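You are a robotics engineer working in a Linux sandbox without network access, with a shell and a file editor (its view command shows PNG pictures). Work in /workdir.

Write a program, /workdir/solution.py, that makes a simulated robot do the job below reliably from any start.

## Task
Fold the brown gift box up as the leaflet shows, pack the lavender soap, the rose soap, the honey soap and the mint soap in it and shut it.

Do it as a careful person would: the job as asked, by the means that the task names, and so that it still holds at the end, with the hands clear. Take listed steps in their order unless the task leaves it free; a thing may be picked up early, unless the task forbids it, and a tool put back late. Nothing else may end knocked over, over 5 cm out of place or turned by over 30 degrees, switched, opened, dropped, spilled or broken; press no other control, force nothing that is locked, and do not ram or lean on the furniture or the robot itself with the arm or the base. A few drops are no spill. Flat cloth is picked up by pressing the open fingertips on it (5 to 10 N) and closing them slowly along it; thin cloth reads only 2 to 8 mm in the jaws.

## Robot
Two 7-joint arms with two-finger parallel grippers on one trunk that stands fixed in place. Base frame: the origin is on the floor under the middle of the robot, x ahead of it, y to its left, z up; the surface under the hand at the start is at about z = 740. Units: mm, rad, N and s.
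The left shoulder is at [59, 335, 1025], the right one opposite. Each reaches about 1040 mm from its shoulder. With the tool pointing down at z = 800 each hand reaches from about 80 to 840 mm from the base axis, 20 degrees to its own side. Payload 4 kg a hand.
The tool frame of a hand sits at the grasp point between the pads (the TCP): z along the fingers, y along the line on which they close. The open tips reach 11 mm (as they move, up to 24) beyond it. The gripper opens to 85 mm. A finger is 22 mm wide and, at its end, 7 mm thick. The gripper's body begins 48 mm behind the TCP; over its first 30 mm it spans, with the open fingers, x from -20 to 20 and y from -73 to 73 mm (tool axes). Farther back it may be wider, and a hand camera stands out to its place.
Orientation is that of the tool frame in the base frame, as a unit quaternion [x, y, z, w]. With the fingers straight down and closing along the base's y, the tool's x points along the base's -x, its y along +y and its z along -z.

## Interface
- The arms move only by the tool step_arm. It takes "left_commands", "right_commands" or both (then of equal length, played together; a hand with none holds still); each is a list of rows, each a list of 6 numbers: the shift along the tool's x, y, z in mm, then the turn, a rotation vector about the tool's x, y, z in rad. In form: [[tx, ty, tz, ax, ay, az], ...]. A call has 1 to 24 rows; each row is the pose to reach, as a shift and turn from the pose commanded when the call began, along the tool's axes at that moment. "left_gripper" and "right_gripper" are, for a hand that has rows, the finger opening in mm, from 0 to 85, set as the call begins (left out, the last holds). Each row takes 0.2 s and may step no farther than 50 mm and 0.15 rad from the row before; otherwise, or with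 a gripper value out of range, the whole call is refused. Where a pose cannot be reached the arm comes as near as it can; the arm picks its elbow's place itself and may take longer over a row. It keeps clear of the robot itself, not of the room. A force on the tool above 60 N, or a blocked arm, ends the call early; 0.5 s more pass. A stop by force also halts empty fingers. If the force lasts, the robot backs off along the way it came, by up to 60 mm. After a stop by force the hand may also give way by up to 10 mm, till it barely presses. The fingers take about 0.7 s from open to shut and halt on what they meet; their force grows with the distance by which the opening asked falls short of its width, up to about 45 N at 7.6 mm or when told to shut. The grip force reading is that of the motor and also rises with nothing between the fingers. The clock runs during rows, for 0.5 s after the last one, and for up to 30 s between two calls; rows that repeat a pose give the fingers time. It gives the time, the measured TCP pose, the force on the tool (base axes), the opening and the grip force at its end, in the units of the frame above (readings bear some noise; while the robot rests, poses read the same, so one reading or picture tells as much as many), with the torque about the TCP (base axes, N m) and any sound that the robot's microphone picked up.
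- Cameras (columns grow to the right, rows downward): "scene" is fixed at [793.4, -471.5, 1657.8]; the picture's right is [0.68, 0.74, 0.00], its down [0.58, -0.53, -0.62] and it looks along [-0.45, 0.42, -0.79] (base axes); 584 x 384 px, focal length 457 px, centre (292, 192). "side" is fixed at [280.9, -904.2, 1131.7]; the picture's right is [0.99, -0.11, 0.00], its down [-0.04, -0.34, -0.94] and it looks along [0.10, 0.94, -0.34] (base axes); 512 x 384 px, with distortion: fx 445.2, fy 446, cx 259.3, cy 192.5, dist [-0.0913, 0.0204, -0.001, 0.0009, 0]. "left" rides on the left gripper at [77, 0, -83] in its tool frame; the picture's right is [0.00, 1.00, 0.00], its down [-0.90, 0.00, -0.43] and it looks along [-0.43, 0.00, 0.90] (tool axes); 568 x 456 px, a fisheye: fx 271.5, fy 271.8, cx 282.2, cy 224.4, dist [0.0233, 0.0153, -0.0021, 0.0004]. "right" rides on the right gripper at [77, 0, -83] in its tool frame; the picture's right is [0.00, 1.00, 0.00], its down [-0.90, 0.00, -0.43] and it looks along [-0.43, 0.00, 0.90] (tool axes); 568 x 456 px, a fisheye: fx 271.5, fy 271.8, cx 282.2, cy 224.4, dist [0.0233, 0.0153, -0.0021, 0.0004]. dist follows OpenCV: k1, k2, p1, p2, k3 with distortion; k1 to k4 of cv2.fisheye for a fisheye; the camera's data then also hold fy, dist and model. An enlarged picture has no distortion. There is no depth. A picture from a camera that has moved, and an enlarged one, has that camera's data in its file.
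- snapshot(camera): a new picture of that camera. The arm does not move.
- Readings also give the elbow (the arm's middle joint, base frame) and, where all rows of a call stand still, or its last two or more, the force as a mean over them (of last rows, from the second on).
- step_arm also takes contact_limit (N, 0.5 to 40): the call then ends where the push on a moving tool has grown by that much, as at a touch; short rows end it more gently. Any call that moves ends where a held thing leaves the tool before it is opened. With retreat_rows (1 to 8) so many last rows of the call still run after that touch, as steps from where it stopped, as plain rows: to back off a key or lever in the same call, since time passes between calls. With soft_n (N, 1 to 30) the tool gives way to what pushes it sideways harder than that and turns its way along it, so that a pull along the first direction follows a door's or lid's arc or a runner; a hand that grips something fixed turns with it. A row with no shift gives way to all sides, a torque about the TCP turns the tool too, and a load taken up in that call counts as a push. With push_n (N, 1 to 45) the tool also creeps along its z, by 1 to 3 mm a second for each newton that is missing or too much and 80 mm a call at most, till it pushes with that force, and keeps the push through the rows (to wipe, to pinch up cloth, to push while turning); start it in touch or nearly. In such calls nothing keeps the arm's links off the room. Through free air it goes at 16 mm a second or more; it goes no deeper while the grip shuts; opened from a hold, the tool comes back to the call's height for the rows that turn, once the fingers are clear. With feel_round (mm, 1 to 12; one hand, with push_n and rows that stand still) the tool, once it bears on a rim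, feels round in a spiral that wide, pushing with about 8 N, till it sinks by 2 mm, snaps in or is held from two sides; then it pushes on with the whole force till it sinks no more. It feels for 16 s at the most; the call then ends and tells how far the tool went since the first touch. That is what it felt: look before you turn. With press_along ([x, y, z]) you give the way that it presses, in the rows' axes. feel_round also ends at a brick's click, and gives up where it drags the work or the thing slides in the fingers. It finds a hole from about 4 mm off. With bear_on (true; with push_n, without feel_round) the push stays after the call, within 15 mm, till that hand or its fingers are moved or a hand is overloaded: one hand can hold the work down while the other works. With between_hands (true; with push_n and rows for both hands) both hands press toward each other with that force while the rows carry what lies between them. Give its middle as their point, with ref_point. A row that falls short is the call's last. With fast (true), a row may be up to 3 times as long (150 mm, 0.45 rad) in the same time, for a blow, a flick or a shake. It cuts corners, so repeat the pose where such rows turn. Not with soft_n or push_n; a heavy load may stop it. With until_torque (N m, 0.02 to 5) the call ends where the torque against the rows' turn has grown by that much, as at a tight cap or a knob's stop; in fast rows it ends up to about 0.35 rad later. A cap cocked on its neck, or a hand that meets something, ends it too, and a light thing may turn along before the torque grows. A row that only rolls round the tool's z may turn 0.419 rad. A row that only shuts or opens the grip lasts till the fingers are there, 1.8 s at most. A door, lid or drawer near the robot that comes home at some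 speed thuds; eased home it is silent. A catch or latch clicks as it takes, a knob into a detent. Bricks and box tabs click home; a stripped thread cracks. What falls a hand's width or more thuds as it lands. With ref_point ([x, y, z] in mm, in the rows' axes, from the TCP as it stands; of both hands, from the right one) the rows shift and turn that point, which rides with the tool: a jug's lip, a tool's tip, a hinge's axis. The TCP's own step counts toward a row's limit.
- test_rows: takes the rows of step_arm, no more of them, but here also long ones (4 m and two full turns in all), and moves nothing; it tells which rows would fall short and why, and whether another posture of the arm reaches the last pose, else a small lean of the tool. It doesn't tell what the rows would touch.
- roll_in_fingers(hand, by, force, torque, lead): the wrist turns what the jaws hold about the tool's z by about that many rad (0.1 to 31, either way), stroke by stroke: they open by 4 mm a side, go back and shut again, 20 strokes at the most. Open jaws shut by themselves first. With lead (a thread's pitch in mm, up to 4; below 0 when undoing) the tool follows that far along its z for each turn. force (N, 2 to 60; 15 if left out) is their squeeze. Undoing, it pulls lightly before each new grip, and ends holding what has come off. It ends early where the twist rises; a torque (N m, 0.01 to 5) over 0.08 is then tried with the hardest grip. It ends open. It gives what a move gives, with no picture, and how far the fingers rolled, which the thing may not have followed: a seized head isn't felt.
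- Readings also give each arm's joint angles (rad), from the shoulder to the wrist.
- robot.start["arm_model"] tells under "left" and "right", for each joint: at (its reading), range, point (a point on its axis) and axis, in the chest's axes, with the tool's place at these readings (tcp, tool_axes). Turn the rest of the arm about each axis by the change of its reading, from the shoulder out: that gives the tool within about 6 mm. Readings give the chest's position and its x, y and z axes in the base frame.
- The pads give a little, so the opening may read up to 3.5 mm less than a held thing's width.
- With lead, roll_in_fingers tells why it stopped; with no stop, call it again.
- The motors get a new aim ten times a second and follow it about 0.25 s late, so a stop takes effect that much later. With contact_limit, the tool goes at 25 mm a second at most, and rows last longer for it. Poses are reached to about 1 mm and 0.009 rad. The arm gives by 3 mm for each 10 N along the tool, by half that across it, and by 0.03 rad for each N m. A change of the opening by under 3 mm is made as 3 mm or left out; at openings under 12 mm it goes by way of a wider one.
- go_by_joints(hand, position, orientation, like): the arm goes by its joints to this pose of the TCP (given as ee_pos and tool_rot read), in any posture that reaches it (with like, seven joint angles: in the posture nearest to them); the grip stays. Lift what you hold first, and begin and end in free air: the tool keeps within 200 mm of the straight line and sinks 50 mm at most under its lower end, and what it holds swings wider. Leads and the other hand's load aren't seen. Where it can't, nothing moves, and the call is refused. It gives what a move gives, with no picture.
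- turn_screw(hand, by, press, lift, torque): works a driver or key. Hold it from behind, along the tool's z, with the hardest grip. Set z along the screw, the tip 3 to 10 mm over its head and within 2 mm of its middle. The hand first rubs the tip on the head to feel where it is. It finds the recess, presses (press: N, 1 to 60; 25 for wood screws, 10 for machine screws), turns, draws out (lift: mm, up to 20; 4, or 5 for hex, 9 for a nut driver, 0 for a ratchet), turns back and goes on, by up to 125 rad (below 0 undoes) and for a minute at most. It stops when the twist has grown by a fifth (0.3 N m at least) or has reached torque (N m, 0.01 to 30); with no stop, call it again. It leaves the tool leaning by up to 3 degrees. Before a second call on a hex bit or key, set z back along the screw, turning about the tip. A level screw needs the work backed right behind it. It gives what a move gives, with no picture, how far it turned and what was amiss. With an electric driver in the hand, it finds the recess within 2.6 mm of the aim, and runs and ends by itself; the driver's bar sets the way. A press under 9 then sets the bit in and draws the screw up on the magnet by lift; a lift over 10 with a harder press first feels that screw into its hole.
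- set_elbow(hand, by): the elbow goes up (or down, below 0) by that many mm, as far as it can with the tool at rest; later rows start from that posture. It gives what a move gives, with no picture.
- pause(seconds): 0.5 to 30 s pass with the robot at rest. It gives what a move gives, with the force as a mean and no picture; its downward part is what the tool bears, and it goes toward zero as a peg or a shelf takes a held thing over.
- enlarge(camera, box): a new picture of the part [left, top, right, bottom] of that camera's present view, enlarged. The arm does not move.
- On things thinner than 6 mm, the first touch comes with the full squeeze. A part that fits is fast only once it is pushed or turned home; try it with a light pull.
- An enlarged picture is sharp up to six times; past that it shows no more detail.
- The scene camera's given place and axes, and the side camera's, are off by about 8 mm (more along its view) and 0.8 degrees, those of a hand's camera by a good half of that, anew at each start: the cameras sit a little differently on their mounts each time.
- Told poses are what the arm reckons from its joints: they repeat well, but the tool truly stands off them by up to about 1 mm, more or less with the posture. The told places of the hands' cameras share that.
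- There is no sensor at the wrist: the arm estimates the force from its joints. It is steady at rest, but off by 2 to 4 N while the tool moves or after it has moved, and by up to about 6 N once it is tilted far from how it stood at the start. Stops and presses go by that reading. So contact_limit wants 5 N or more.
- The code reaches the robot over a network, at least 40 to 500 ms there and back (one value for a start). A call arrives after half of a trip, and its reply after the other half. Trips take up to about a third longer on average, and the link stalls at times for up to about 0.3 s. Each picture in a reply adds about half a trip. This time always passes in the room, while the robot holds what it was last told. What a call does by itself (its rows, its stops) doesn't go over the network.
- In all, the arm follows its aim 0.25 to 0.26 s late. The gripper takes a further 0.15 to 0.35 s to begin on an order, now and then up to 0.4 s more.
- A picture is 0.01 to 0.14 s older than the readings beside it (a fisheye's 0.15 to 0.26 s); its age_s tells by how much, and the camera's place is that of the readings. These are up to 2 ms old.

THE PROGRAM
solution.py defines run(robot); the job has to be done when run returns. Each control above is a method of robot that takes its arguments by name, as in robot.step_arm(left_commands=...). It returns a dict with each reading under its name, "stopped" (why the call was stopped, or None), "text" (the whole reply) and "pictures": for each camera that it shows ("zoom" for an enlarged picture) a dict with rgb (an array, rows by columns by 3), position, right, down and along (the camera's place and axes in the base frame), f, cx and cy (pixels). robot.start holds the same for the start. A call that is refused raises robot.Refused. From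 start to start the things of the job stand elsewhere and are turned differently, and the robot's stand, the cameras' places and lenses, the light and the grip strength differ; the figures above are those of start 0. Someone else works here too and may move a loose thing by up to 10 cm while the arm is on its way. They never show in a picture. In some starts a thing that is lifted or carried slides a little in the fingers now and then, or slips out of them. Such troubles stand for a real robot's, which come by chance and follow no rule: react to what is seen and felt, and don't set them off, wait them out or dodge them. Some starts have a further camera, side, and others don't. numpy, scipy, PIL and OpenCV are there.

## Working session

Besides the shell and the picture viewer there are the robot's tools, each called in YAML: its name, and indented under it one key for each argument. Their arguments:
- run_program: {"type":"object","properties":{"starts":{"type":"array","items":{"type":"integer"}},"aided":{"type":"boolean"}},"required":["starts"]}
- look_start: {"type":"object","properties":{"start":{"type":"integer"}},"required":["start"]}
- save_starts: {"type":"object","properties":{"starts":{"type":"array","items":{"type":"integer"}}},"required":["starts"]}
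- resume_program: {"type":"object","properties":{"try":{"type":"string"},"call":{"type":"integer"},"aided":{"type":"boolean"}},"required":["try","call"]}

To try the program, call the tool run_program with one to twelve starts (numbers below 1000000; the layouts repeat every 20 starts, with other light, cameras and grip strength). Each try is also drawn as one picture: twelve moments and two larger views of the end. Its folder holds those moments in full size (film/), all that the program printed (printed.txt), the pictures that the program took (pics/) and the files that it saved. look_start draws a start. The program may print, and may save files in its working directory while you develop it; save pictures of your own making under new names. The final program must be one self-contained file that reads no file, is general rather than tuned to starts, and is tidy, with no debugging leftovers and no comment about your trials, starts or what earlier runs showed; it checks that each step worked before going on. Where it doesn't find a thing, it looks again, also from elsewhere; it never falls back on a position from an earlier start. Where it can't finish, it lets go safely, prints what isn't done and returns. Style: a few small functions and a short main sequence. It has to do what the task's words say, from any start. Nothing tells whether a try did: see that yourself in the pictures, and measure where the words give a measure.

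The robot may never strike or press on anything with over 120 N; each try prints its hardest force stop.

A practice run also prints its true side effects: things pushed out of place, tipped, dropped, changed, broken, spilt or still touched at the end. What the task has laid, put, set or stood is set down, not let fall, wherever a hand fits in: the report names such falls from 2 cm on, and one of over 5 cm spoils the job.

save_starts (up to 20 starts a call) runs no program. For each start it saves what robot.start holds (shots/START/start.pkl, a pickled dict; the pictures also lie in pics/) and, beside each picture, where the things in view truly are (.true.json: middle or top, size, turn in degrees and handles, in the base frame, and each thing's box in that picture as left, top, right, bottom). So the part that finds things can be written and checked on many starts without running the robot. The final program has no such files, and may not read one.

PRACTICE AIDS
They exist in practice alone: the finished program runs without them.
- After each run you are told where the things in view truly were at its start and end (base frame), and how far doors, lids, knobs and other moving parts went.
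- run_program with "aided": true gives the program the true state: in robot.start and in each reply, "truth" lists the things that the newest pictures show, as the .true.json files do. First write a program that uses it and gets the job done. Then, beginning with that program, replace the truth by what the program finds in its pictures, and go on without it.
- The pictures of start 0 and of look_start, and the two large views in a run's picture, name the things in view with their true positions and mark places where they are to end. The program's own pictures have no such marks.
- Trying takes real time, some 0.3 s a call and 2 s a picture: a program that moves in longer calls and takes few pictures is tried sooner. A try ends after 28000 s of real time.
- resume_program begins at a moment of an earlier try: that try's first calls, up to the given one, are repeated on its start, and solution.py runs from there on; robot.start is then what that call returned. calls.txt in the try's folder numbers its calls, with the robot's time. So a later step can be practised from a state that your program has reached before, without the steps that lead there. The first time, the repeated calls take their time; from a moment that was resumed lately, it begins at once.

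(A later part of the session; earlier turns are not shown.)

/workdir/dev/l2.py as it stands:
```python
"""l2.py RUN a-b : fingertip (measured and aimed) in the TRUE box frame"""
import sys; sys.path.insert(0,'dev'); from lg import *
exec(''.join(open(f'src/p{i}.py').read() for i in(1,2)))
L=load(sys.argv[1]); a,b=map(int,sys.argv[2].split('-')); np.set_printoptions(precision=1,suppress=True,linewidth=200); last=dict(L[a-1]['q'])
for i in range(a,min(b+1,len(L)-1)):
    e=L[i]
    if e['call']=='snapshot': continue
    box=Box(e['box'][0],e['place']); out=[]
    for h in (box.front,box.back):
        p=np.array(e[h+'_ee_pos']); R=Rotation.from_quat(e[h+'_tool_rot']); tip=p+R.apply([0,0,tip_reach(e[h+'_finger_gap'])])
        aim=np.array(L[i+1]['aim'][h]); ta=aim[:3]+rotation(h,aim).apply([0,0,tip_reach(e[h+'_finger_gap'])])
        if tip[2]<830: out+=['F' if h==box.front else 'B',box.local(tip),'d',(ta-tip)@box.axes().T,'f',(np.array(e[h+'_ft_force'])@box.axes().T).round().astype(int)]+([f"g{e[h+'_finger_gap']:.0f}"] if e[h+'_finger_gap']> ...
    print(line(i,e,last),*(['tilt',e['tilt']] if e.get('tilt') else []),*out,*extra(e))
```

run_program:
  starts: [49,50,51]
  aided: true

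```text
start 49: the program ran to its end; ended at 985 s after 476 calls; force stops 0; side effects: none; picture: runs/043_start49/film.png
truly, at the start (base frame, mm): brown gift box middle [612.0, 56.0, 741.0], turned 162.0 degrees; lavender soap middle [653.0, 399.0, 749.0], turned 107.0 degrees; brown gift box inside top [612.0, 55.0, 743.0], turned 162.0 degrees; rose soap middle [527.0, 395.0, 749.0], turned -163.0 degrees; honey soap middle [818.0, -217.0, 749.0], turned -115.0 degrees; mint soap middle [422.0, -303.0, 749.0], turned 85.0 degrees; brown gift box right front ear middle [548.0, 190.0, 741.0], turned to -0.0 degrees (shut 90.0, open 0.0); brown gift box inner wall middle [662.0, 213.0, 741.0], turned to 0.0 degrees (shut 90.0, open 0.0); brown gift box wall top middle [654.0, 186.0, 741.0], turned to -0.0 degrees (shut 90.0, open 0.0); brown gift box front wall middle [645.0, 159.0, 741.0], turned to -0.0 degrees (shut 90.0, open 0.0); brown gift box right side middle [515.0, 87.0, 741.0], turned to -0.0 degrees (shut 90.0, open 0.0); brown gift box right lid wing middle [461.0, -119.0, 741.0], turned to 0.0 degrees (shut 90.0, open 0.0); brown gift box lid middle [549.0, -143.0, 741.0], turned to 0.0 degrees (shut 90.0, open 0.0); brown gift box right back ear middle [483.0, -15.0, 741.0], turned to 0.0 degrees (shut 90.0, open 0.0); brown gift box lid flap middle [520.0, -236.0, 741.0], turned to 0.0 degrees (shut 90.0, open 0.0); brown gift box left front ear middle [742.0, 128.0, 741.0], turned to -0.0 degrees (shut 90.0, open 0.0)
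truly, at the end (base frame, mm): brown gift box middle [515.0, 7.0, 741.0], turned 178.0 degrees; lavender soap middle [490.0, 40.0, 752.0], turned -92.0 degrees; brown gift box inside top [515.0, 5.0, 743.0], turned 178.0 degrees; rose soap middle [487.0, -24.0, 752.0], turned -93.0 degrees; honey soap middle [548.0, 35.0, 752.0], turned 88.0 degrees; mint soap middle [545.0, -27.0, 752.0], turned 88.0 degrees; brown gift box wall top middle [517.0, 86.0, 793.0], turned to 86.9 degrees (shut 90.0, open 0.0); brown gift box right front ear middle [470.0, 87.0, 767.0], turned to 89.6 degrees (shut 90.0, open 0.0); brown gift box front wall middle [518.0, 89.0, 767.0], turned to 89.4 degrees (shut 90.0, open 0.0); brown gift box inner wall middle [517.0, 82.0, 768.0], turned to 92.3 degrees (shut 90.0, open 0.0); brown gift box right back ear middle [465.0, -70.0, 767.0], turned to 90.1 degrees (shut 90.0, open 0.0); brown gift box back wall middle [513.0, -76.0, 767.0], turned to 87.7 degrees (shut 90.0, open 0.0); brown gift box lid flap middle [517.0, 77.0, 767.0], turned to 85.6 degrees (shut 90.0, open 0.0); brown gift box left front ear middle [565.0, 84.0, 767.0], turned to 89.6 degrees (shut 90.0, open 0.0); brown gift box left back ear middle [561.0, -73.0, 767.0], turned to 89.8 degrees (shut 90.0, open 0.0); brown gift box right side middle [439.0, 9.0, 767.0], turned to 89.9 degrees (shut 90.0, open 0.0)
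truly, parts that move: brown gift box right front ear turns from 90 (shut) to 0 (open) degrees: -0 at the start, -0.7 to 132.5 on the way, 89.6 at the end; brown gift box inner wall turns from 90 (shut) to 0 (open) degrees: 0 at the start, 0 to 106.2 on the way, 92.3 at the end; brown gift box wall top turns from 90 (shut) to 0 (open) degrees: -0 at the start, -0 to 97.4 on the way, 86.9 at the end; brown gift box front wall turns from 90 (shut) to 0 (open) degrees: -0 at the start, -0 to 90.6 on the way, 89.4 at the end; brown gift box right side turns from 90 (shut) to 0 (open) degrees: -0 at the start, -0 to 134.6 on the way, 89.9 at the end; brown gift box right lid wing turns from 90 (shut) to 0 (open) degrees: 0 at the start, 0 to 159.2 on the way, 94 at the end; brown gift box lid turns from 90 (shut) to 0 (open) degrees: 0 at the start, -0.9 to 94.2 on the way, 94.2 at the end; brown gift box right back ear turns from 90 (shut) to 0 (open) degrees: 0 at the start, -0.7 to 172 on the way, 90.1 at the end
shut_lid: TEST no tuck

start 50: the program ran to its end; ended at 1398 s after 685 calls; force stops 0; side effects: none; picture: runs/043_start50/film.png
truly, at the start (base frame, mm): brown gift box middle [571.0, 63.0, 741.0], turned 158.0 degrees; lavender soap middle [626.0, 404.0, 749.0], turned 150.0 degrees; brown gift box inside top [570.0, 62.0, 743.0], turned 158.0 degrees; rose soap middle [476.0, 404.0, 749.0], turned 137.0 degrees; honey soap middle [535.0, -335.0, 749.0], turned 131.0 degrees; mint soap middle [666.0, -197.0, 749.0], turned 141.0 degrees; brown gift box right front ear middle [517.0, 201.0, 741.0], turned to -0.0 degrees (shut 90.0, open 0.0); brown gift box lid middle [492.0, -131.0, 741.0], turned to 0.0 degrees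 (shut 90.0, open 0.0); brown gift box left lid wing middle [576.0, -168.0, 741.0], turned to 0.0 degrees (shut 90.0, open 0.0); brown gift box lid flap middle [455.0, -221.0, 741.0], turned to 0.0 degrees (shut 90.0, open 0.0); brown gift box right side middle [476.0, 102.0, 741.0], turned to -0.0 degrees (shut 90.0, open 0.0); brown gift box front wall middle [611.0, 163.0, 741.0], turned to -0.0 degrees (shut 90.0, open 0.0); brown gift box wall top middle [622.0, 189.0, 741.0], turned to -0.0 degrees (shut 90.0, open 0.0); brown gift box inner wall middle [633.0, 216.0, 741.0], turned to 0.0 degrees (shut 90.0, open 0.0); brown gift box right lid wing middle [406.0, -99.0, 741.0], turned to 0.0 degrees (shut 90.0, open 0.0); brown gift box back wall middle [530.0, -36.0, 741.0], turned to -0.0 degrees (shut 90.0, open 0.0)
truly, at the end (base frame, mm): brown gift box middle [489.0, -45.0, 741.0], turned -122.0 degrees; lavender soap middle [447.0, -51.0, 752.0], turned -33.0 degrees; brown gift box inside top [490.0, -46.0, 743.0], turned -122.0 degrees; rose soap middle [500.0, -88.0, 752.0], turned -32.0 degrees; honey soap middle [478.0, -3.0, 752.0], turned 150.0 degrees; mint soap middle [533.0, -36.0, 752.0], turned 148.0 degrees; brown gift box lid flap middle [605.0, -117.0, 940.0], turned to -48.1 degrees (shut 90.0, open 0.0); brown gift box left lid wing middle [612.0, -39.0, 853.0], turned to 94.7 degrees (shut 90.0, open 0.0); brown gift box left side middle [529.0, 20.0, 767.0], turned to 89.7 degrees (shut 90.0, open 0.0); brown gift box right lid wing middle [535.0, -163.0, 853.0], turned to 77.8 degrees (shut 90.0, open 0.0); brown gift box lid middle [592.0, -109.0, 850.0], turned to 51.1 degrees (shut 90.0, open 0.0); brown gift box left front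 ear middle [447.0, 37.0, 767.0], turned to 89.6 degrees (shut 90.0, open 0.0); brown gift box left back ear middle [581.0, -46.0, 767.0], turned to 88.8 degrees (shut 90.0, open 0.0); brown gift box wall top middle [422.0, -3.0, 793.0], turned to 88.0 degrees (shut 90.0, open 0.0); gift box leaflet middle [859.0, 113.0, 873.0], turned -106.0 degrees; brown gift box inner wall middle [425.0, -5.0, 768.0], turned to 91.2 degrees (shut 90.0, open 0.0)
truly, parts that move: brown gift box right front ear turns from 90 (shut) to 0 (open) degrees: -0 at the start, -0 to 132.8 on the way, 89.6 at the end; brown gift box lid turns from 90 (shut) to 0 (open) degrees: 0 at the start, -0.8 to 95.4 on the way, 51.1 at the end; brown gift box left lid wing turns from 90 (shut) to 0 (open) degrees: 0 at the start, 0 to 162.7 on the way, 94.7 at the end; brown gift box lid flap turns from 90 (shut) to 0 (open) degrees: 0 at the start, -111.1 to 100.3 on the way, -48.1 at the end; brown gift box right side turns from 90 (shut) to 0 (open) degrees: -0 at the start, -0 to 133.4 on the way, 89.1 at the end; brown gift box front wall turns from 90 (shut) to 0 (open) degrees: -0 at the start, -0 to 90.6 on the way, 89.4 at the end; brown gift box wall top turns from 90 (shut) to 0 (open) degrees: -0 at the start, -0 to 96.9 on the way, 88 at the end; brown gift box inner wall turns from 90 (shut) to 0 (open) degrees: 0 at the start, 0 to 109.2 on the way, 91.2 at the end
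TEST flap left outside
shut_lid: the back wall is not folded far enough
shut_lid: the box is not to be made out
shut_lid: the box is not to be made out
shut_lid: the box is not to be made out
shut_lid: the box is not to be made out
shut_lid: the box is not to be made out
shut_lid: the box is not to be made out
shut_lid: the box is not to be made out
The box is not finished: shut_lid and the steps after it are left undone

start 51: the program ran to its end; ended at 1318 s after 694 calls; force stops 1, the hardest at 65 N; side effects: none; picture: runs/043_start51/film.png
truly, at the start (base frame, mm): brown gift box middle [498.0, 64.0, 741.0], turned 149.0 degrees; lavender soap middle [391.0, 308.0, 749.0], turned 176.0 degrees; brown gift box inside top [498.0, 63.0, 743.0], turned 149.0 degrees; rose soap middle [676.0, 339.0, 749.0], turned 140.0 degrees; honey soap middle [471.0, -337.0, 749.0], turned 139.0 degrees; mint soap middle [581.0, -333.0, 749.0], turned -66.0 degrees; brown gift box left lid wing middle [468.0, -165.0, 741.0], turned to 0.0 degrees (shut 90.0, open 0.0); brown gift box left back ear middle [531.0, -80.0, 741.0], turned to 0.0 degrees (shut 90.0, open 0.0); brown gift box lid middle [391.0, -115.0, 741.0], turned to 0.0 degrees (shut 90.0, open 0.0); brown gift box lid flap middle [341.0, -199.0, 741.0], turned to 0.0 degrees (shut 90.0, open 0.0); brown gift box back wall middle [443.0, -28.0, 741.0], turned to -0.0 degrees (shut 90.0, open 0.0); brown gift box right side middle [411.0, 117.0, 741.0], turned to -0.0 degrees (shut 90.0, open 0.0); brown gift box right front ear middle [466.0, 209.0, 741.0], turned to -0.0 degrees (shut 90.0, open 0.0); brown gift box front wall middle [554.0, 156.0, 741.0], turned to -0.0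 degrees (shut 90.0, open 0.0); brown gift box left side middle [586.0, 12.0, 741.0], turned to -0.0 degrees (shut 90.0, open 0.0); brown gift box wall top middle [568.0, 181.0, 741.0], turned to -0.0 degrees (shut 90.0, open 0.0)
truly, at the end (base frame, mm): brown gift box middle [489.0, -39.0, 741.0], turned -121.0 degrees; lavender soap middle [441.0, -44.0, 752.0], turned -31.0 degrees; brown gift box inside top [490.0, -40.0, 743.0], turned -121.0 degrees; rose soap middle [495.0, -78.0, 752.0], turned -31.0 degrees; honey soap middle [464.0, 8.0, 752.0], turned 149.0 degrees; mint soap middle [523.0, -24.0, 752.0], turned -30.0 degrees; brown gift box lid flap middle [607.0, -111.0, 942.0], turned to -40.1 degrees (shut 90.0, open 0.0); brown gift box left lid wing middle [616.0, -29.0, 853.0], turned to 82.3 degrees (shut 90.0, open 0.0); brown gift box left side middle [528.0, 27.0, 767.0], turned to 89.8 degrees (shut 90.0, open 0.0); brown gift box right lid wing middle [538.0, -158.0, 853.0], turned to 77.2 degrees (shut 90.0, open 0.0); brown gift box lid middle [594.0, -103.0, 850.0], turned to 50.7 degrees (shut 90.0, open 0.0); brown gift box left front ear middle [446.0, 42.0, 767.0], turned to 89.6 degrees (shut 90.0, open 0.0); brown gift box left back ear middle [581.0, -39.0, 767.0], turned to 88.8 degrees (shut 90.0, open 0.0); gift box leaflet middle [833.0, 206.0, 873.0], turned -90.0 degrees; brown gift box wall top middle [421.0, 2.0, 793.0], turned to 89.4 degrees (shut 90.0, open 0.0); brown gift box inner wall middle [425.0, 0.0, 767.0], turned to 89.8 degrees (shut 90.0, open 0.0)
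truly, parts that move: brown gift box left lid wing turns from 90 (shut) to 0 (open) degrees: 0 at the start, 0 to 160.4 on the way, 82.3 at the end; brown gift box left back ear turns from 90 (shut) to 0 (open) degrees: 0 at the start, -0.3 to 168.8 on the way, 88.8 at the end; brown gift box lid turns from 90 (shut) to 0 (open) degrees: 0 at the start, -0.9 to 94.2 on the way, 50.7 at the end; brown gift box lid flap turns from 90 (shut) to 0 (open) degrees: 0 at the start, -94.8 to 97.1 on the way, -40.1 at the end; brown gift box back wall turns from 90 (shut) to 0 (open) degrees: -0 at the start, -0.1 to 90.8 on the way, 38.1 at the end; brown gift box right side turns from 90 (shut) to 0 (open) degrees: -0 at the start, -0 to 134 on the way, 89.2 at the end; brown gift box right front ear turns from 90 (shut) to 0 (open) degrees: -0 at the start, -0 to 133.1 on the way, 89.6 at the end; brown gift box front wall turns from 90 (shut) to 0 (open) degrees: -0 at the start, -0 to 90.6 on the way, 89.4 at the end
TEST flap left outside
shut_lid: stopped in row 3 (left hand): the force on the tool passed its limit at 65 N (the readings are from after the stop); the commanded pose is now the measured one
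shut_lid: the back wall is not folded far enough
shut_lid: the box is not to be made out
shut_lid: the box is not to be made out
shut_lid: the box is not to be made out
shut_lid: the box is not to be made out
shut_lid: the box is not to be made out
shut_lid: the box is not to be made out
The box is not finished: shut_lid and the steps after it are left undone
```

```bash
cd /workdir; python dev/lg.py 043_start50 | tail -22 | cut -c1-200; n=$(python dev/lg.py 043_start50 | grep pack_soaps | tail -1 | cut -d' ' -f1); python dev/l2.py 043_start50 $((n+20))-$((n+52)) | cut -c1-220
```

```text
286 538s fold_flap flap=49 | 464 43 -1 err [ 1.3  1.4 -0.3]
350 663s fold_wing bw=2 Rw=95 Lw=97 | 464 42 -1 err [ 1.3  2.6 -0.2]
430 0s pack_soaps  | 464 42 -1 err [ 1.7 -0.4  0.4]
    455 tuck_flap:847 stopped in row 9 (left hand): the held thing left the tool; the commanded pose is now the measured one
464 0s shut_lid Rbe=89 Lbe=89 bw=85 lid=58 Rw=92 Lw=95 flap=-46 | 480 13 89 err [ 1.5 -0.3  0.3]
467 918s withdraw flap=-48 | 480 15 89 err
510 0s shut_lid bw=39 lid=51 Rw=78 | 487 -46 58 err [ -6.4  -5.4 -89.8]
511 1011s withdraw  | 487 -46 58 err
539 0s shut_lid  | 487 -46 58 err [ -6.3  -2.2 -89.8]
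540 1077s withdraw  | 487 -46 58 err
568 0s shut_lid  | 487 -46 58 err [ -6.6  -2.1 -89.9]
569 1141s withdraw  | 487 -46 58 err
597 0s shut_lid  | 488 -46 58 err [ -7.2  -1.9 -89.8]
598 1207s withdraw  | 488 -46 58 err
626 0s shut_lid  | 488 -45 58 err [ -6.9  -2.7 -89.8]
627 1270s withdraw  | 488 -45 58 err
655 0s shut_lid  | 488 -45 58 err [ -6.5  -2.3 -89.8]
656 1335s withdraw  | 488 -45 58 err
684 0s shut_lid  | 489 -45 58 err [ -7.4  -2.1 -89.9]
685 1398s withdraw  | 489 -45 58 err
left []
right [(4, np.float64(0.11), 'crease:588')]
450 877s tuck_flap:840 lid=66 B [ 0.7 12.7 89.8] d [-0.3 -0.1  0.8] f [-2  0  0]
451 880s tuck_flap:841  B [  0.3 116.8  37.4] d [-0.5 -0.  -0.1] f [ 0 -2  1]
452 882s tuck_flap:842  B [ 0.1 91.8 37.4] d [-0.2 -0.  -0.1] f [ 0  0 -1]
453 883s tuck_flap:845 lid=56 B [ 0.1 91.6 37.5] d [-0.1  0.2 -0.2] f [ 0 -1  0]
454 885s tuck_flap:846 Rbe=89 Lbe=89 bw=86 lid=78 flap=26 tilt 9 B [  0.2 100.   36.1] d [  1.8 -10.2   1.3] f [-1 15  1]
455 888s tuck_flap:847 bw=88 lid=95 flap=-96 F [ -0.1 -68.5  54.5] d [0. 0. 0.] f [  1 -11   4] g3 B [ 1.1 93.5 36.9] d [0. 0. 0.] f [-2  9  1] stopped in row 9 (left hand): the held thing left the tool; the commanded po
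456 889s tuck_flap:847  F [  1.2 -68.5  54.5] d [-0.1  3.  -0. ] f [  2 -13   5] g3 B [ 0.7 93.1 37. ] d [ 1.3 -6.3  0.3] f [-1 19  3]
457 890s tuck_flap:847 flap=-109 F [  1.4 -62.1  54.1] d [ 1.4 11.5 -4.4] f [  0 -27  15] g10 B [ 0.7 93.1 37. ] d [ 1.4 -6.3  0.3] f [-2 19  3]
458 899s tuck_flap:848 flap=-111 F [  1.3 -60.9  53.9] d [ 1.5 10.2 -4.2] f [  1 -26  15] g12 B [ 0.8 93.2 36.9] d [ 1.3 -6.4  0.4] f [-2 19  3]
459 902s tuck_flap:849 bw=84 lid=69 Rw=92 Lw=95 flap=-65 B [ 1.2 95.6 36.5] d [ 0.4 -4.8  0.8] f [ 0 16  2]
460 905s tuck_flap:850 flap=-63
461 907s stand_by:533 
462 911s locate:518 lid=58 flap=-46 tilt 1
463 912s locate:519  tilt 2
465 915s release:155 
466 917s release:156 flap=-48
467 918s withdraw:1050 
468 920s stand_by:533 
469 921s locate:518 bw=51
470 922s locate:519 
472 926s raise_back:747  B [353.2  -2.9   6.5] d [ 7.8 -0.5  3.2] f [-2 -1  3]
473 928s raise_back:748  B [353.7  -3.3   6.7] d [ 7.3 -0.1  3. ] f [ 0 -1  0]
474 930s raise_back:749  F [-18.8 -83.   31. ] d [-8.4  1.2  1. ] f [1 0 1] g34 B [353.8  -3.3   6.8] d [ 7.2 -0.1  2.8] f [0 0 0]
475 932s grip_side:619  F [-17.3 -78.1  29.6] d [-8.7  1.3  0.2] f [-1  1  3] g10 B [353.7   1.7   6.7] d [ 7.2 -0.1  2.9] f [-1  0  0]
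476 933s raise_back:751  tilt 10 F [-21.6 -78.3  39.4] d [-9.1  1.4 -0.6] f [-1  0  6] g10 B [355.5   1.7   6.7] d [ 7.4 -0.1  3. ] f [ 0 -1  0]
477 936s raise_back:752  tilt 10 F [-22.1 -78.3  39.3] d [-8.6  1.5 -0.5] f [-1  1  7] g10 B [281.5   0.6   7.4] d [6.4 0.7 2.2] f [0 1 1]
478 937s raise_back:753  F [-18.3 -78.4  29.7] d [-7.8  1.6 -1.9] f [-3 -2  7] g10 B [279.3   0.5   7.5] d [6.6 0.7 2.1] f [0 1 0]
479 943s raise_back:756  F [-18.2 -78.2  29.7] d [-7.8  1.4 -1.9] f [-2 -1  7] g10
480 944s raise_back:756  F [-18.3 -78.2  29.6] d [-7.8  1.4 -1.8] f [-2 -1  7] g10
481 947s shut_lid:858  F [-18.1 -78.2  29.6] d [-7.9  1.4 -1.8] f [-2 -1  7] g10
482 949s release:155  F [-18.7 -78.8  30.2] d [-7.7  1.  -1.8] f [-2 -1  2] g30
```

```bash
cd /workdir && cp final.py solution.py && cp final.py dev/final_043.py && grep -c "TEST\|truth" solution.py; python -m pyflakes solution.py 2>&1 | head; awk 'length>120' solution.py
```

```text
0
python3.13: No module named pyflakes
```

run_program:
  starts: [100,121,142,163,184,205,226,247,268,289]

```text
start 100: the program ran to its end; ended at 802 s after 451 calls; force stops 0; side effects: none; picture: runs/044_start100/film.png
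truly, at the start (base frame, mm): brown gift box middle [520.0, 71.0, 741.0], turned 173.0 degrees; lavender soap middle [348.0, 447.0, 749.0], turned -146.0 degrees; brown gift box inside top [520.0, 69.0, 743.0], turned 173.0 degrees; rose soap middle [494.0, 431.0, 749.0], turned -138.0 degrees; honey soap middle [382.0, -273.0, 749.0], turned -62.0 degrees; mint soap middle [422.0, -401.0, 749.0], turned 173.0 degrees; brown gift box inner wall middle [539.0, 235.0, 741.0], turned to 0.0 degrees (shut 90.0, open 0.0); brown gift box right front ear middle [431.0, 190.0, 741.0], turned to -0.0 degrees (shut 90.0, open 0.0); brown gift box wall top middle [536.0, 206.0, 741.0], turned to -0.0 degrees (shut 90.0, open 0.0); brown gift box front wall middle [532.0, 178.0, 741.0], turned to -0.0 degrees (shut 90.0, open 0.0); brown gift box right lid wing middle [404.0, -130.0, 741.0], turned to 0.0 degrees (shut 90.0, open 0.0); brown gift box lid middle [495.0, -137.0, 741.0], turned to 0.0 degrees (shut 90.0, open 0.0); brown gift box right back ear middle [406.0, -23.0, 741.0], turned to 0.0 degrees (shut 90.0, open 0.0); brown gift box back wall middle [507.0, -36.0, 741.0], turned to -0.0 degrees (shut 90.0, open 0.0); brown gift box lid flap middle [484.0, -234.0, 741.0], turned to 0.0 degrees (shut 90.0, open 0.0); brown gift box left lid wing middle [586.0, -151.0, 741.0], turned to 0.0 degrees (shut 90.0, open 0.0)
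truly, at the end (base frame, mm): brown gift box middle [457.0, 62.0, 741.0], turned -180.0 degrees; lavender soap middle [431.0, 92.0, 752.0], turned -90.0 degrees; brown gift box inside top [457.0, 60.0, 743.0], turned -180.0 degrees; rose soap middle [430.0, 29.0, 752.0], turned -90.0 degrees; honey soap middle [487.0, 93.0, 752.0], turned -89.0 degrees; mint soap middle [487.0, 30.0, 752.0], turned 90.0 degrees; brown gift box wall top middle [457.0, 141.0, 793.0], turned to 86.9 degrees (shut 90.0, open 0.0); brown gift box front wall middle [457.0, 144.0, 767.0], turned to 89.4 degrees (shut 90.0, open 0.0); brown gift box inner wall middle [457.0, 137.0, 768.0], turned to 92.3 degrees (shut 90.0, open 0.0); brown gift box right front ear middle [410.0, 140.0, 767.0], turned to 89.6 degrees (shut 90.0, open 0.0); brown gift box lid flap middle [457.0, 132.0, 767.0], turned to 85.7 degrees (shut 90.0, open 0.0); brown gift box left front ear middle [504.0, 141.0, 767.0], turned to 89.6 degrees (shut 90.0, open 0.0); brown gift box lid middle [457.0, 55.0, 790.0], turned to 94.1 degrees (shut 90.0, open 0.0); brown gift box right side middle [381.0, 62.0, 767.0], turned to 89.9 degrees (shut 90.0, open 0.0); brown gift box right lid wing middle [387.0, 57.0, 770.0], turned to 93.8 degrees (shut 90.0, open 0.0); brown gift box left side middle [534.0, 62.0, 767.0], turned to 89.6 degrees (shut 90.0, open 0.0)
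truly, parts that move: brown gift box inner wall turns from 90 (shut) to 0 (open) degrees: 0 at the start, 0 to 109 on the way, 92.3 at the end; brown gift box right front ear turns from 90 (shut) to 0 (open) degrees: -0 at the start, -0 to 131.8 on the way, 89.6 at the end; brown gift box wall top turns from 90 (shut) to 0 (open) degrees: -0 at the start, -0 to 97.2 on the way, 86.9 at the end; brown gift box front wall turns from 90 (shut) to 0 (open) degrees: -0 at the start, -0 to 90.6 on the way, 89.4 at the end; brown gift box right lid wing turns from 90 (shut) to 0 (open) degrees: 0 at the start, 0 to 158.6 on the way, 93.8 at the end; brown gift box lid turns from 90 (shut) to 0 (open) degrees: 0 at the start, -0.9 to 94.1 on the way, 94.1 at the end; brown gift box right back ear turns from 90 (shut) to 0 (open) degrees: 0 at the start, 0 to 168.8 on the way, 90.5 at the end; brown gift box back wall turns from 90 (shut) to 0 (open) degrees: -0 at the start, -0 to 90.6 on the way, 87.7 at the end

start 121: the program ran to its end; ended at 903 s after 483 calls; force stops 0; side effects: none; picture: runs/044_start121/film.png
truly, at the start (base frame, mm): brown gift box middle [503.0, 82.0, 741.0], turned -172.0 degrees; lavender soap middle [441.0, 359.0, 749.0], turned -158.0 degrees; brown gift box inside top [504.0, 80.0, 743.0], turned -172.0 degrees; rose soap middle [673.0, 315.0, 749.0], turned -50.0 degrees; honey soap middle [557.0, -333.0, 749.0], turned -180.0 degrees; mint soap middle [442.0, -329.0, 749.0], turned -81.0 degrees; brown gift box inner wall middle [480.0, 245.0, 741.0], turned to 0.0 degrees (shut 90.0, open 0.0); brown gift box right lid wing middle [442.0, -141.0, 741.0], turned to 0.0 degrees (shut 90.0, open 0.0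); brown gift box wall top middle [484.0, 217.0, 741.0], turned to -0.0 degrees (shut 90.0, open 0.0); brown gift box front wall middle [488.0, 188.0, 741.0], turned to -0.0 degrees (shut 90.0, open 0.0); brown gift box right back ear middle [417.0, -38.0, 741.0], turned to 0.0 degrees (shut 90.0, open 0.0); brown gift box lid middle [533.0, -125.0, 741.0], turned to 0.0 degrees (shut 90.0, open 0.0); brown gift box left front ear middle [589.0, 203.0, 741.0], turned to -0.0 degrees (shut 90.0, open 0.0); brown gift box right front ear middle [387.0, 174.0, 741.0], turned to -0.0 degrees (shut 90.0, open 0.0); brown gift box back wall middle [518.0, -24.0, 741.0], turned to -0.0 degrees (shut 90.0, open 0.0); brown gift box lid flap middle [546.0, -221.0, 741.0], turned to 0.0 degrees (shut 90.0, open 0.0)
truly, at the end (base frame, mm): brown gift box middle [468.0, 47.0, 741.0], turned 179.0 degrees; lavender soap middle [440.0, 77.0, 752.0], turned -91.0 degrees; brown gift box inside top [468.0, 45.0, 743.0], turned 179.0 degrees; rose soap middle [438.0, 15.0, 752.0], turned 88.0 degrees; honey soap middle [497.0, 74.0, 752.0], turned 89.0 degrees; mint soap middle [495.0, 11.0, 752.0], turned -90.0 degrees; brown gift box wall top middle [469.0, 125.0, 793.0], turned to 86.9 degrees (shut 90.0, open 0.0); brown gift box front wall middle [469.0, 129.0, 767.0], turned to 89.4 degrees (shut 90.0, open 0.0); brown gift box right front ear middle [422.0, 126.0, 767.0], turned to 89.6 degrees (shut 90.0, open 0.0); brown gift box inner wall middle [469.0, 122.0, 768.0], turned to 92.3 degrees (shut 90.0, open 0.0); brown gift box lid flap middle [469.0, 117.0, 767.0], turned to 85.9 degrees (shut 90.0, open 0.0); brown gift box left front ear middle [517.0, 124.0, 767.0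], turned to 89.6 degrees (shut 90.0, open 0.0); brown gift box lid middle [468.0, 40.0, 790.0], turned to 93.9 degrees (shut 90.0, open 0.0); brown gift box right side middle [391.0, 48.0, 767.0], turned to 89.6 degrees (shut 90.0, open 0.0); brown gift box right lid wing middle [398.0, 44.0, 771.0], turned to 95.1 degrees (shut 90.0, open 0.0); brown gift box back wall middle [466.0, -36.0, 767.0], turned to 87.7 degrees (shut 90.0, open 0.0)
truly, parts that move: brown gift box inner wall turns from 90 (shut) to 0 (open) degrees: 0 at the start, 0 to 109.2 on the way, 92.3 at the end; brown gift box right lid wing turns from 90 (shut) to 0 (open) degrees: 0 at the start, 0 to 160.8 on the way, 95.1 at the end; brown gift box wall top turns from 90 (shut) to 0 (open) degrees: -0 at the start, -0 to 97.1 on the way, 86.9 at the end; brown gift box front wall turns from 90 (shut) to 0 (open) degrees: -0 at the start, -0 to 90.6 on the way, 89.4 at the end; brown gift box right back ear turns from 90 (shut) to 0 (open) degrees: 0 at the start, 0 to 172 on the way, 90.1 at the end; brown gift box lid turns from 90 (shut) to 0 (open) degrees: 0 at the start, -0.8 to 93.9 on the way, 93.9 at the end; brown gift box left front ear turns from 90 (shut) to 0 (open) degrees: -0 at the start, -0 to 132.8 on the way, 89.6 at the end; brown gift box right front ear turns from 90 (shut) to 0 (open) degrees: -0 at the start, -0 to 132.4 on the way, 89.6 at the end

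start 142: the program ran to its end; ended at 884 s after 468 calls; force stops 0; side effects: none; picture: runs/044_start142/film.png
truly, at the start (base frame, mm): brown gift box middle [564.0, 49.0, 741.0], turned 170.0 degrees; lavender soap middle [472.0, 323.0, 749.0], turned 28.0 degrees; brown gift box inside top [564.0, 47.0, 743.0], turned 170.0 degrees; rose soap middle [670.0, 374.0, 749.0], turned 157.0 degrees; honey soap middle [701.0, -354.0, 749.0], turned -171.0 degrees; mint soap middle [427.0, -371.0, 749.0], turned 64.0 degrees; brown gift box right front ear middle [482.0, 173.0, 741.0], turned to -0.0 degrees (shut 90.0, open 0.0); brown gift box lid middle [528.0, -157.0, 741.0], turned to 0.0 degrees (shut 90.0, open 0.0); brown gift box inner wall middle [593.0, 211.0, 741.0], turned to 0.0 degrees (shut 90.0, open 0.0); brown gift box wall top middle [588.0, 183.0, 741.0], turned to -0.0 degrees (shut 90.0, open 0.0); brown gift box right lid wing middle [437.0, -144.0, 741.0], turned to 0.0 degrees (shut 90.0, open 0.0); brown gift box lid flap middle [511.0, -253.0, 741.0], turned to 0.0 degrees (shut 90.0, open 0.0); brown gift box front wall middle [583.0, 155.0, 741.0], turned to -0.0 degrees (shut 90.0, open 0.0); brown gift box left lid wing middle [617.0, -176.0, 741.0], turned to 0.0 degrees (shut 90.0, open 0.0); brown gift box back wall middle [545.0, -57.0, 741.0], turned to -0.0 degrees (shut 90.0, open 0.0); brown gift box right back ear middle [445.0, -38.0, 741.0], turned to 0.0 degrees (shut 90.0, open 0.0)
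truly, at the end (base frame, mm): brown gift box middle [518.0, 8.0, 741.0], turned 180.0 degrees; lavender soap middle [489.0, 40.0, 752.0], turned 90.0 degrees; brown gift box inside top [518.0, 6.0, 743.0], turned 180.0 degrees; rose soap middle [489.0, -24.0, 752.0], turned -90.0 degrees; honey soap middle [547.0, 38.0, 752.0], turned 88.0 degrees; mint soap middle [547.0, -23.0, 752.0], turned -90.0 degrees; brown gift box wall top middle [519.0, 86.0, 793.0], turned to 86.1 degrees (shut 90.0, open 0.0); brown gift box right front ear middle [471.0, 86.0, 767.0], turned to 89.6 degrees (shut 90.0, open 0.0); brown gift box front wall middle [519.0, 90.0, 767.0], turned to 89.4 degrees (shut 90.0, open 0.0); brown gift box inner wall middle [519.0, 82.0, 768.0], turned to 93.1 degrees (shut 90.0, open 0.0); brown gift box right back ear middle [470.0, -70.0, 767.0], turned to 89.6 degrees (shut 90.0, open 0.0); brown gift box lid flap middle [519.0, 78.0, 767.0], turned to 85.6 degrees (shut 90.0, open 0.0); brown gift box back wall middle [518.0, -75.0, 767.0], turned to 87.7 degrees (shut 90.0, open 0.0); brown gift box left front ear middle [566.0, 86.0, 767.0], turned to 89.6 degrees (shut 90.0, open 0.0); brown gift box left back ear middle [566.0, -71.0, 767.0], turned to 89.6 degrees (shut 90.0, open 0.0); brown gift box right side middle [442.0, 8.0, 767.0], turned to 89.8 degrees (shut 90.0, open 0.0)
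truly, parts that move: brown gift box right front ear turns from 90 (shut) to 0 (open) degrees: -0 at the start, -0 to 132.3 on the way, 89.6 at the end; brown gift box lid turns from 90 (shut) to 0 (open) degrees: 0 at the start, -0.9 to 94.1 on the way, 94.1 at the end; brown gift box inner wall turns from 90 (shut) to 0 (open) degrees: 0 at the start, 0 to 109.2 on the way, 93.1 at the end; brown gift box wall top turns from 90 (shut) to 0 (open) degrees: -0 at the start, -0 to 96.8 on the way, 86.1 at the end; brown gift box right lid wing turns from 90 (shut) to 0 (open) degrees: 0 at the start, 0 to 159.8 on the way, 94.5 at the end; brown gift box lid flap turns from 90 (shut) to 0 (open) degrees: 0 at the start, 0 to 101.7 on the way, 85.6 at the end; brown gift box front wall turns from 90 (shut) to 0 (open) degrees: -0 at the start, -0 to 90.6 on the way, 89.4 at the end; brown gift box left lid wing turns from 90 (shut) to 0 (open) degrees: 0 at the start, 0 to 160.7 on the way, 95 at the end

start 163: the program ran to its end; ended at 886 s after 438 calls; force stops 0; side effects: none; picture: runs/044_start163/film.png
truly, at the start (base frame, mm): brown gift box middle [459.0, 27.0, 741.0], turned 171.0 degrees; lavender soap middle [440.0, 362.0, 749.0], turned 138.0 degrees; brown gift box inside top [458.0, 25.0, 743.0], turned 171.0 degrees; rose soap middle [590.0, 426.0, 749.0], turned 49.0 degrees; honey soap middle [530.0, -395.0, 749.0], turned 178.0 degrees; mint soap middle [639.0, -420.0, 749.0], turned -152.0 degrees; brown gift box inner wall middle [485.0, 190.0, 741.0], turned to 0.0 degrees (shut 90.0, open 0.0); brown gift box wall top middle [481.0, 161.0, 741.0], turned to -0.0 degrees (shut 90.0, open 0.0); brown gift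 box front wall middle [476.0, 133.0, 741.0], turned to -0.0 degrees (shut 90.0, open 0.0); brown gift box left front ear middle [577.0, 116.0, 741.0], turned to -0.0 degrees (shut 90.0, open 0.0); brown gift box right front ear middle [376.0, 150.0, 741.0], turned to -0.0 degrees (shut 90.0, open 0.0); brown gift box left side middle [559.0, 10.0, 741.0], turned to -0.0 degrees (shut 90.0, open 0.0); brown gift box right side middle [358.0, 44.0, 741.0], turned to -0.0 degrees (shut 90.0, open 0.0); brown gift box lid middle [424.0, -179.0, 741.0], turned to 0.0 degrees (shut 90.0, open 0.0); brown gift box left lid wing middle [514.0, -198.0, 741.0], turned to 0.0 degrees (shut 90.0, open 0.0); brown gift box right lid wing middle [334.0, -168.0, 741.0], turned to 0.0 degrees (shut 90.0, open 0.0)
truly, at the end (base frame, mm): brown gift box middle [473.0, 47.0, 741.0], turned 180.0 degrees; lavender soap middle [445.0, 76.0, 752.0], turned -90.0 degrees; brown gift box inside top [473.0, 45.0, 743.0], turned 180.0 degrees; rose soap middle [445.0, 14.0, 752.0], turned 90.0 degrees; honey soap middle [503.0, 79.0, 752.0], turned 89.0 degrees; mint soap middle [502.0, 16.0, 752.0], turned 90.0 degrees; brown gift box wall top middle [473.0, 126.0, 793.0], turned to 86.6 degrees (shut 90.0, open 0.0); brown gift box front wall middle [473.0, 129.0, 767.0], turned to 89.4 degrees (shut 90.0, open 0.0); brown gift box right front ear middle [426.0, 126.0, 767.0], turned to 89.6 degrees (shut 90.0, open 0.0); brown gift box inner wall middle [473.0, 122.0, 768.0], turned to 92.5 degrees (shut 90.0, open 0.0); brown gift box lid flap middle [473.0, 117.0, 767.0], turned to 85.6 degrees (shut 90.0, open 0.0); brown gift box left front ear middle [520.0, 125.0, 767.0], turned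 to 89.6 degrees (shut 90.0, open 0.0); brown gift box lid middle [473.0, 40.0, 790.0], turned to 94.1 degrees (shut 90.0, open 0.0); brown gift box right side middle [396.0, 47.0, 767.0], turned to 89.7 degrees (shut 90.0, open 0.0); brown gift box right lid wing middle [402.0, 43.0, 770.0], turned to 94.7 degrees (shut 90.0, open 0.0); brown gift box back wall middle [472.0, -36.0, 767.0], turned to 87.7 degrees (shut 90.0, open 0.0)
truly, parts that move: brown gift box inner wall turns from 90 (shut) to 0 (open) degrees: 0 at the start, 0 to 109.2 on the way, 92.5 at the end; brown gift box wall top turns from 90 (shut) to 0 (open) degrees: -0 at the start, -0 to 97.6 on the way, 86.6 at the end; brown gift box front wall turns from 90 (shut) to 0 (open) degrees: -0 at the start, -0 to 90.6 on the way, 89.4 at the end; brown gift box left front ear turns from 90 (shut) to 0 (open) degrees: -0 at the start, -0 to 133.4 on the way, 89.6 at the end; brown gift box right front ear turns from 90 (shut) to 0 (open) degrees: -0 at the start, -0 to 133.1 on the way, 89.6 at the end; brown gift box left side turns from 90 (shut) to 0 (open) degrees: -0 at the start, -0 to 133 on the way, 89.6 at the end; brown gift box right side turns from 90 (shut) to 0 (open) degrees: -0 at the start, -0 to 133.9 on the way, 89.7 at the end; brown gift box lid turns from 90 (shut) to 0 (open) degrees: 0 at the start, -0.9 to 94.1 on the way, 94.1 at the end

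start 184: the program ran to its end; ended at 906 s after 463 calls; force stops 0; side effects: none; picture: runs/044_start184/film.png
truly, at the start (base frame, mm): brown gift box middle [556.0, 10.0, 741.0], turned 174.0 degrees; lavender soap middle [439.0, 338.0, 749.0], turned -58.0 degrees; brown gift box inside top [556.0, 8.0, 743.0], turned 174.0 degrees; rose soap middle [466.0, 245.0, 749.0], turned 139.0 degrees; honey soap middle [452.0, -376.0, 749.0], turned -37.0 degrees; mint soap middle [638.0, -446.0, 749.0], turned -121.0 degrees; brown gift box wall top middle [571.0, 145.0, 741.0], turned to -0.0 degrees (shut 90.0, open 0.0); brown gift box front wall middle [568.0, 117.0, 741.0], turned to -0.0 degrees (shut 90.0, open 0.0); brown gift box inner wall middle [575.0, 174.0, 741.0], turned to 0.0 degrees (shut 90.0, open 0.0); brown gift box right front ear middle [467.0, 128.0, 741.0], turned to -0.0 degrees (shut 90.0, open 0.0); brown gift box lid flap middle [522.0, -295.0, 741.0], turned to 0.0 degrees (shut 90.0, open 0.0); brown gift box right lid wing middle [442.0, -191.0, 741.0], turned to 0.0 degrees (shut 90.0, open 0.0); brown gift box lid middle [533.0, -198.0, 741.0], turned to 0.0 degrees (shut 90.0, open 0.0); brown gift box right side middle [455.0, 22.0, 741.0], turned to -0.0 degrees (shut 90.0, open 0.0); brown gift box left front ear middle [670.0, 106.0, 741.0], turned to -0.0 degrees (shut 90.0, open 0.0); brown gift box left lid wing middle [624.0, -211.0, 741.0], turned to 0.0 degrees (shut 90.0, open 0.0)
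truly, at the end (base frame, mm): brown gift box middle [467.0, 46.0, 741.0], turned -179.0 degrees; lavender soap middle [438.0, 74.0, 752.0], turned 91.0 degrees; brown gift box inside top [467.0, 44.0, 743.0], turned -179.0 degrees; rose soap middle [440.0, 12.0, 752.0], turned -90.0 degrees; honey soap middle [495.0, 75.0, 752.0], turned -87.0 degrees; mint soap middle [497.0, 11.0, 752.0], turned 92.0 degrees; brown gift box wall top middle [466.0, 124.0, 793.0], turned to 86.4 degrees (shut 90.0, open 0.0); brown gift box front wall middle [466.0, 128.0, 767.0], turned to 89.4 degrees (shut 90.0, open 0.0); brown gift box right front ear middle [419.0, 124.0, 767.0], turned to 89.6 degrees (shut 90.0, open 0.0); brown gift box inner wall middle [466.0, 121.0, 768.0], turned to 92.8 degrees (shut 90.0, open 0.0); brown gift box lid flap middle [466.0, 116.0, 767.0], turned to 85.8 degrees (shut 90.0, open 0.0); brown gift box left front ear middle [513.0, 125.0, 767.0], turned to 89.6 degrees (shut 90.0, open 0.0); brown gift box lid middle [467.0, 39.0, 790.0], turned to 93.9 degrees (shut 90.0, open 0.0); brown gift box right side middle [391.0, 45.0, 767.0], turned to 89.7 degrees (shut 90.0, open 0.0); brown gift box right lid wing middle [397.0, 41.0, 771.0], turned to 95.3 degrees (shut 90.0, open 0.0); brown gift box back wall middle [468.0, -37.0, 767.0], turned to 87.7 degrees (shut 90.0, open 0.0)
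truly, parts that move: brown gift box wall top turns from 90 (shut) to 0 (open) degrees: -0 at the start, -0 to 96.9 on the way, 86.4 at the end; brown gift box front wall turns from 90 (shut) to 0 (open) degrees: -0 at the start, -0 to 90.6 on the way, 89.4 at the end; brown gift box inner wall turns from 90 (shut) to 0 (open) degrees: 0 at the start, 0 to 109.3 on the way, 92.8 at the end; brown gift box right front ear turns from 90 (shut) to 0 (open) degrees: -0 at the start, -0 to 133.1 on the way, 89.6 at the end; brown gift box lid flap turns from 90 (shut) to 0 (open) degrees: 0 at the start, 0 to 99.1 on the way, 85.8 at the end; brown gift box right lid wing turns from 90 (shut) to 0 (open) degrees: 0 at the start, 0 to 161.1 on the way, 95.3 at the end; brown gift box lid turns from 90 (shut) to 0 (open) degrees: 0 at the start, -0.9 to 93.9 on the way, 93.9 at the end; brown gift box right side turns from 90 (shut) to 0 (open) degrees: -0 at the start, -0 to 134 on the way, 89.7 at the end

start 205: the program ran to its end; ended at 991 s after 482 calls; force stops 0; side effects: none; picture: runs/044_start205/film.png
truly, at the start (base frame, mm): brown gift box middle [415.0, -32.0, 741.0], turned -180.0 degrees; lavender soap middle [271.0, 276.0, 749.0], turned -145.0 degrees; brown gift box inside top [415.0, -33.0, 743.0], turned -180.0 degrees; rose soap middle [588.0, 214.0, 749.0], turned -123.0 degrees; honey soap middle [330.0, -494.0, 749.0], turned -120.0 degrees; mint soap middle [606.0, -413.0, 749.0], turned 12.0 degrees; brown gift box left lid wing middle [507.0, -244.0, 741.0], turned to 0.0 degrees (shut 90.0, open 0.0); brown gift box lid flap middle [416.0, -338.0, 741.0], turned to 0.0 degrees (shut 90.0, open 0.0);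 brown gift box wall top middle [415.0, 105.0, 741.0], turned to -0.0 degrees (shut 90.0, open 0.0); brown gift box front wall middle [415.0, 76.0, 741.0], turned to -0.0 degrees (shut 90.0, open 0.0); brown gift box inner wall middle [415.0, 133.0, 741.0], turned to 0.0 degrees (shut 90.0, open 0.0); brown gift box left front ear middle [517.0, 76.0, 741.0], turned to -0.0 degrees (shut 90.0, open 0.0); brown gift box lid middle [415.0, -241.0, 741.0], turned to 0.0 degrees (shut 90.0, open 0.0); brown gift box right front ear middle [313.0, 76.0, 741.0], turned to -0.0 degrees (shut 90.0, open 0.0); brown gift box left side middle [517.0, -31.0, 741.0], turned to -0.0 degrees (shut 90.0, open 0.0); brown gift box left back ear middle [517.0, -138.0, 741.0], turned to 0.0 degrees (shut 90.0, open 0.0)
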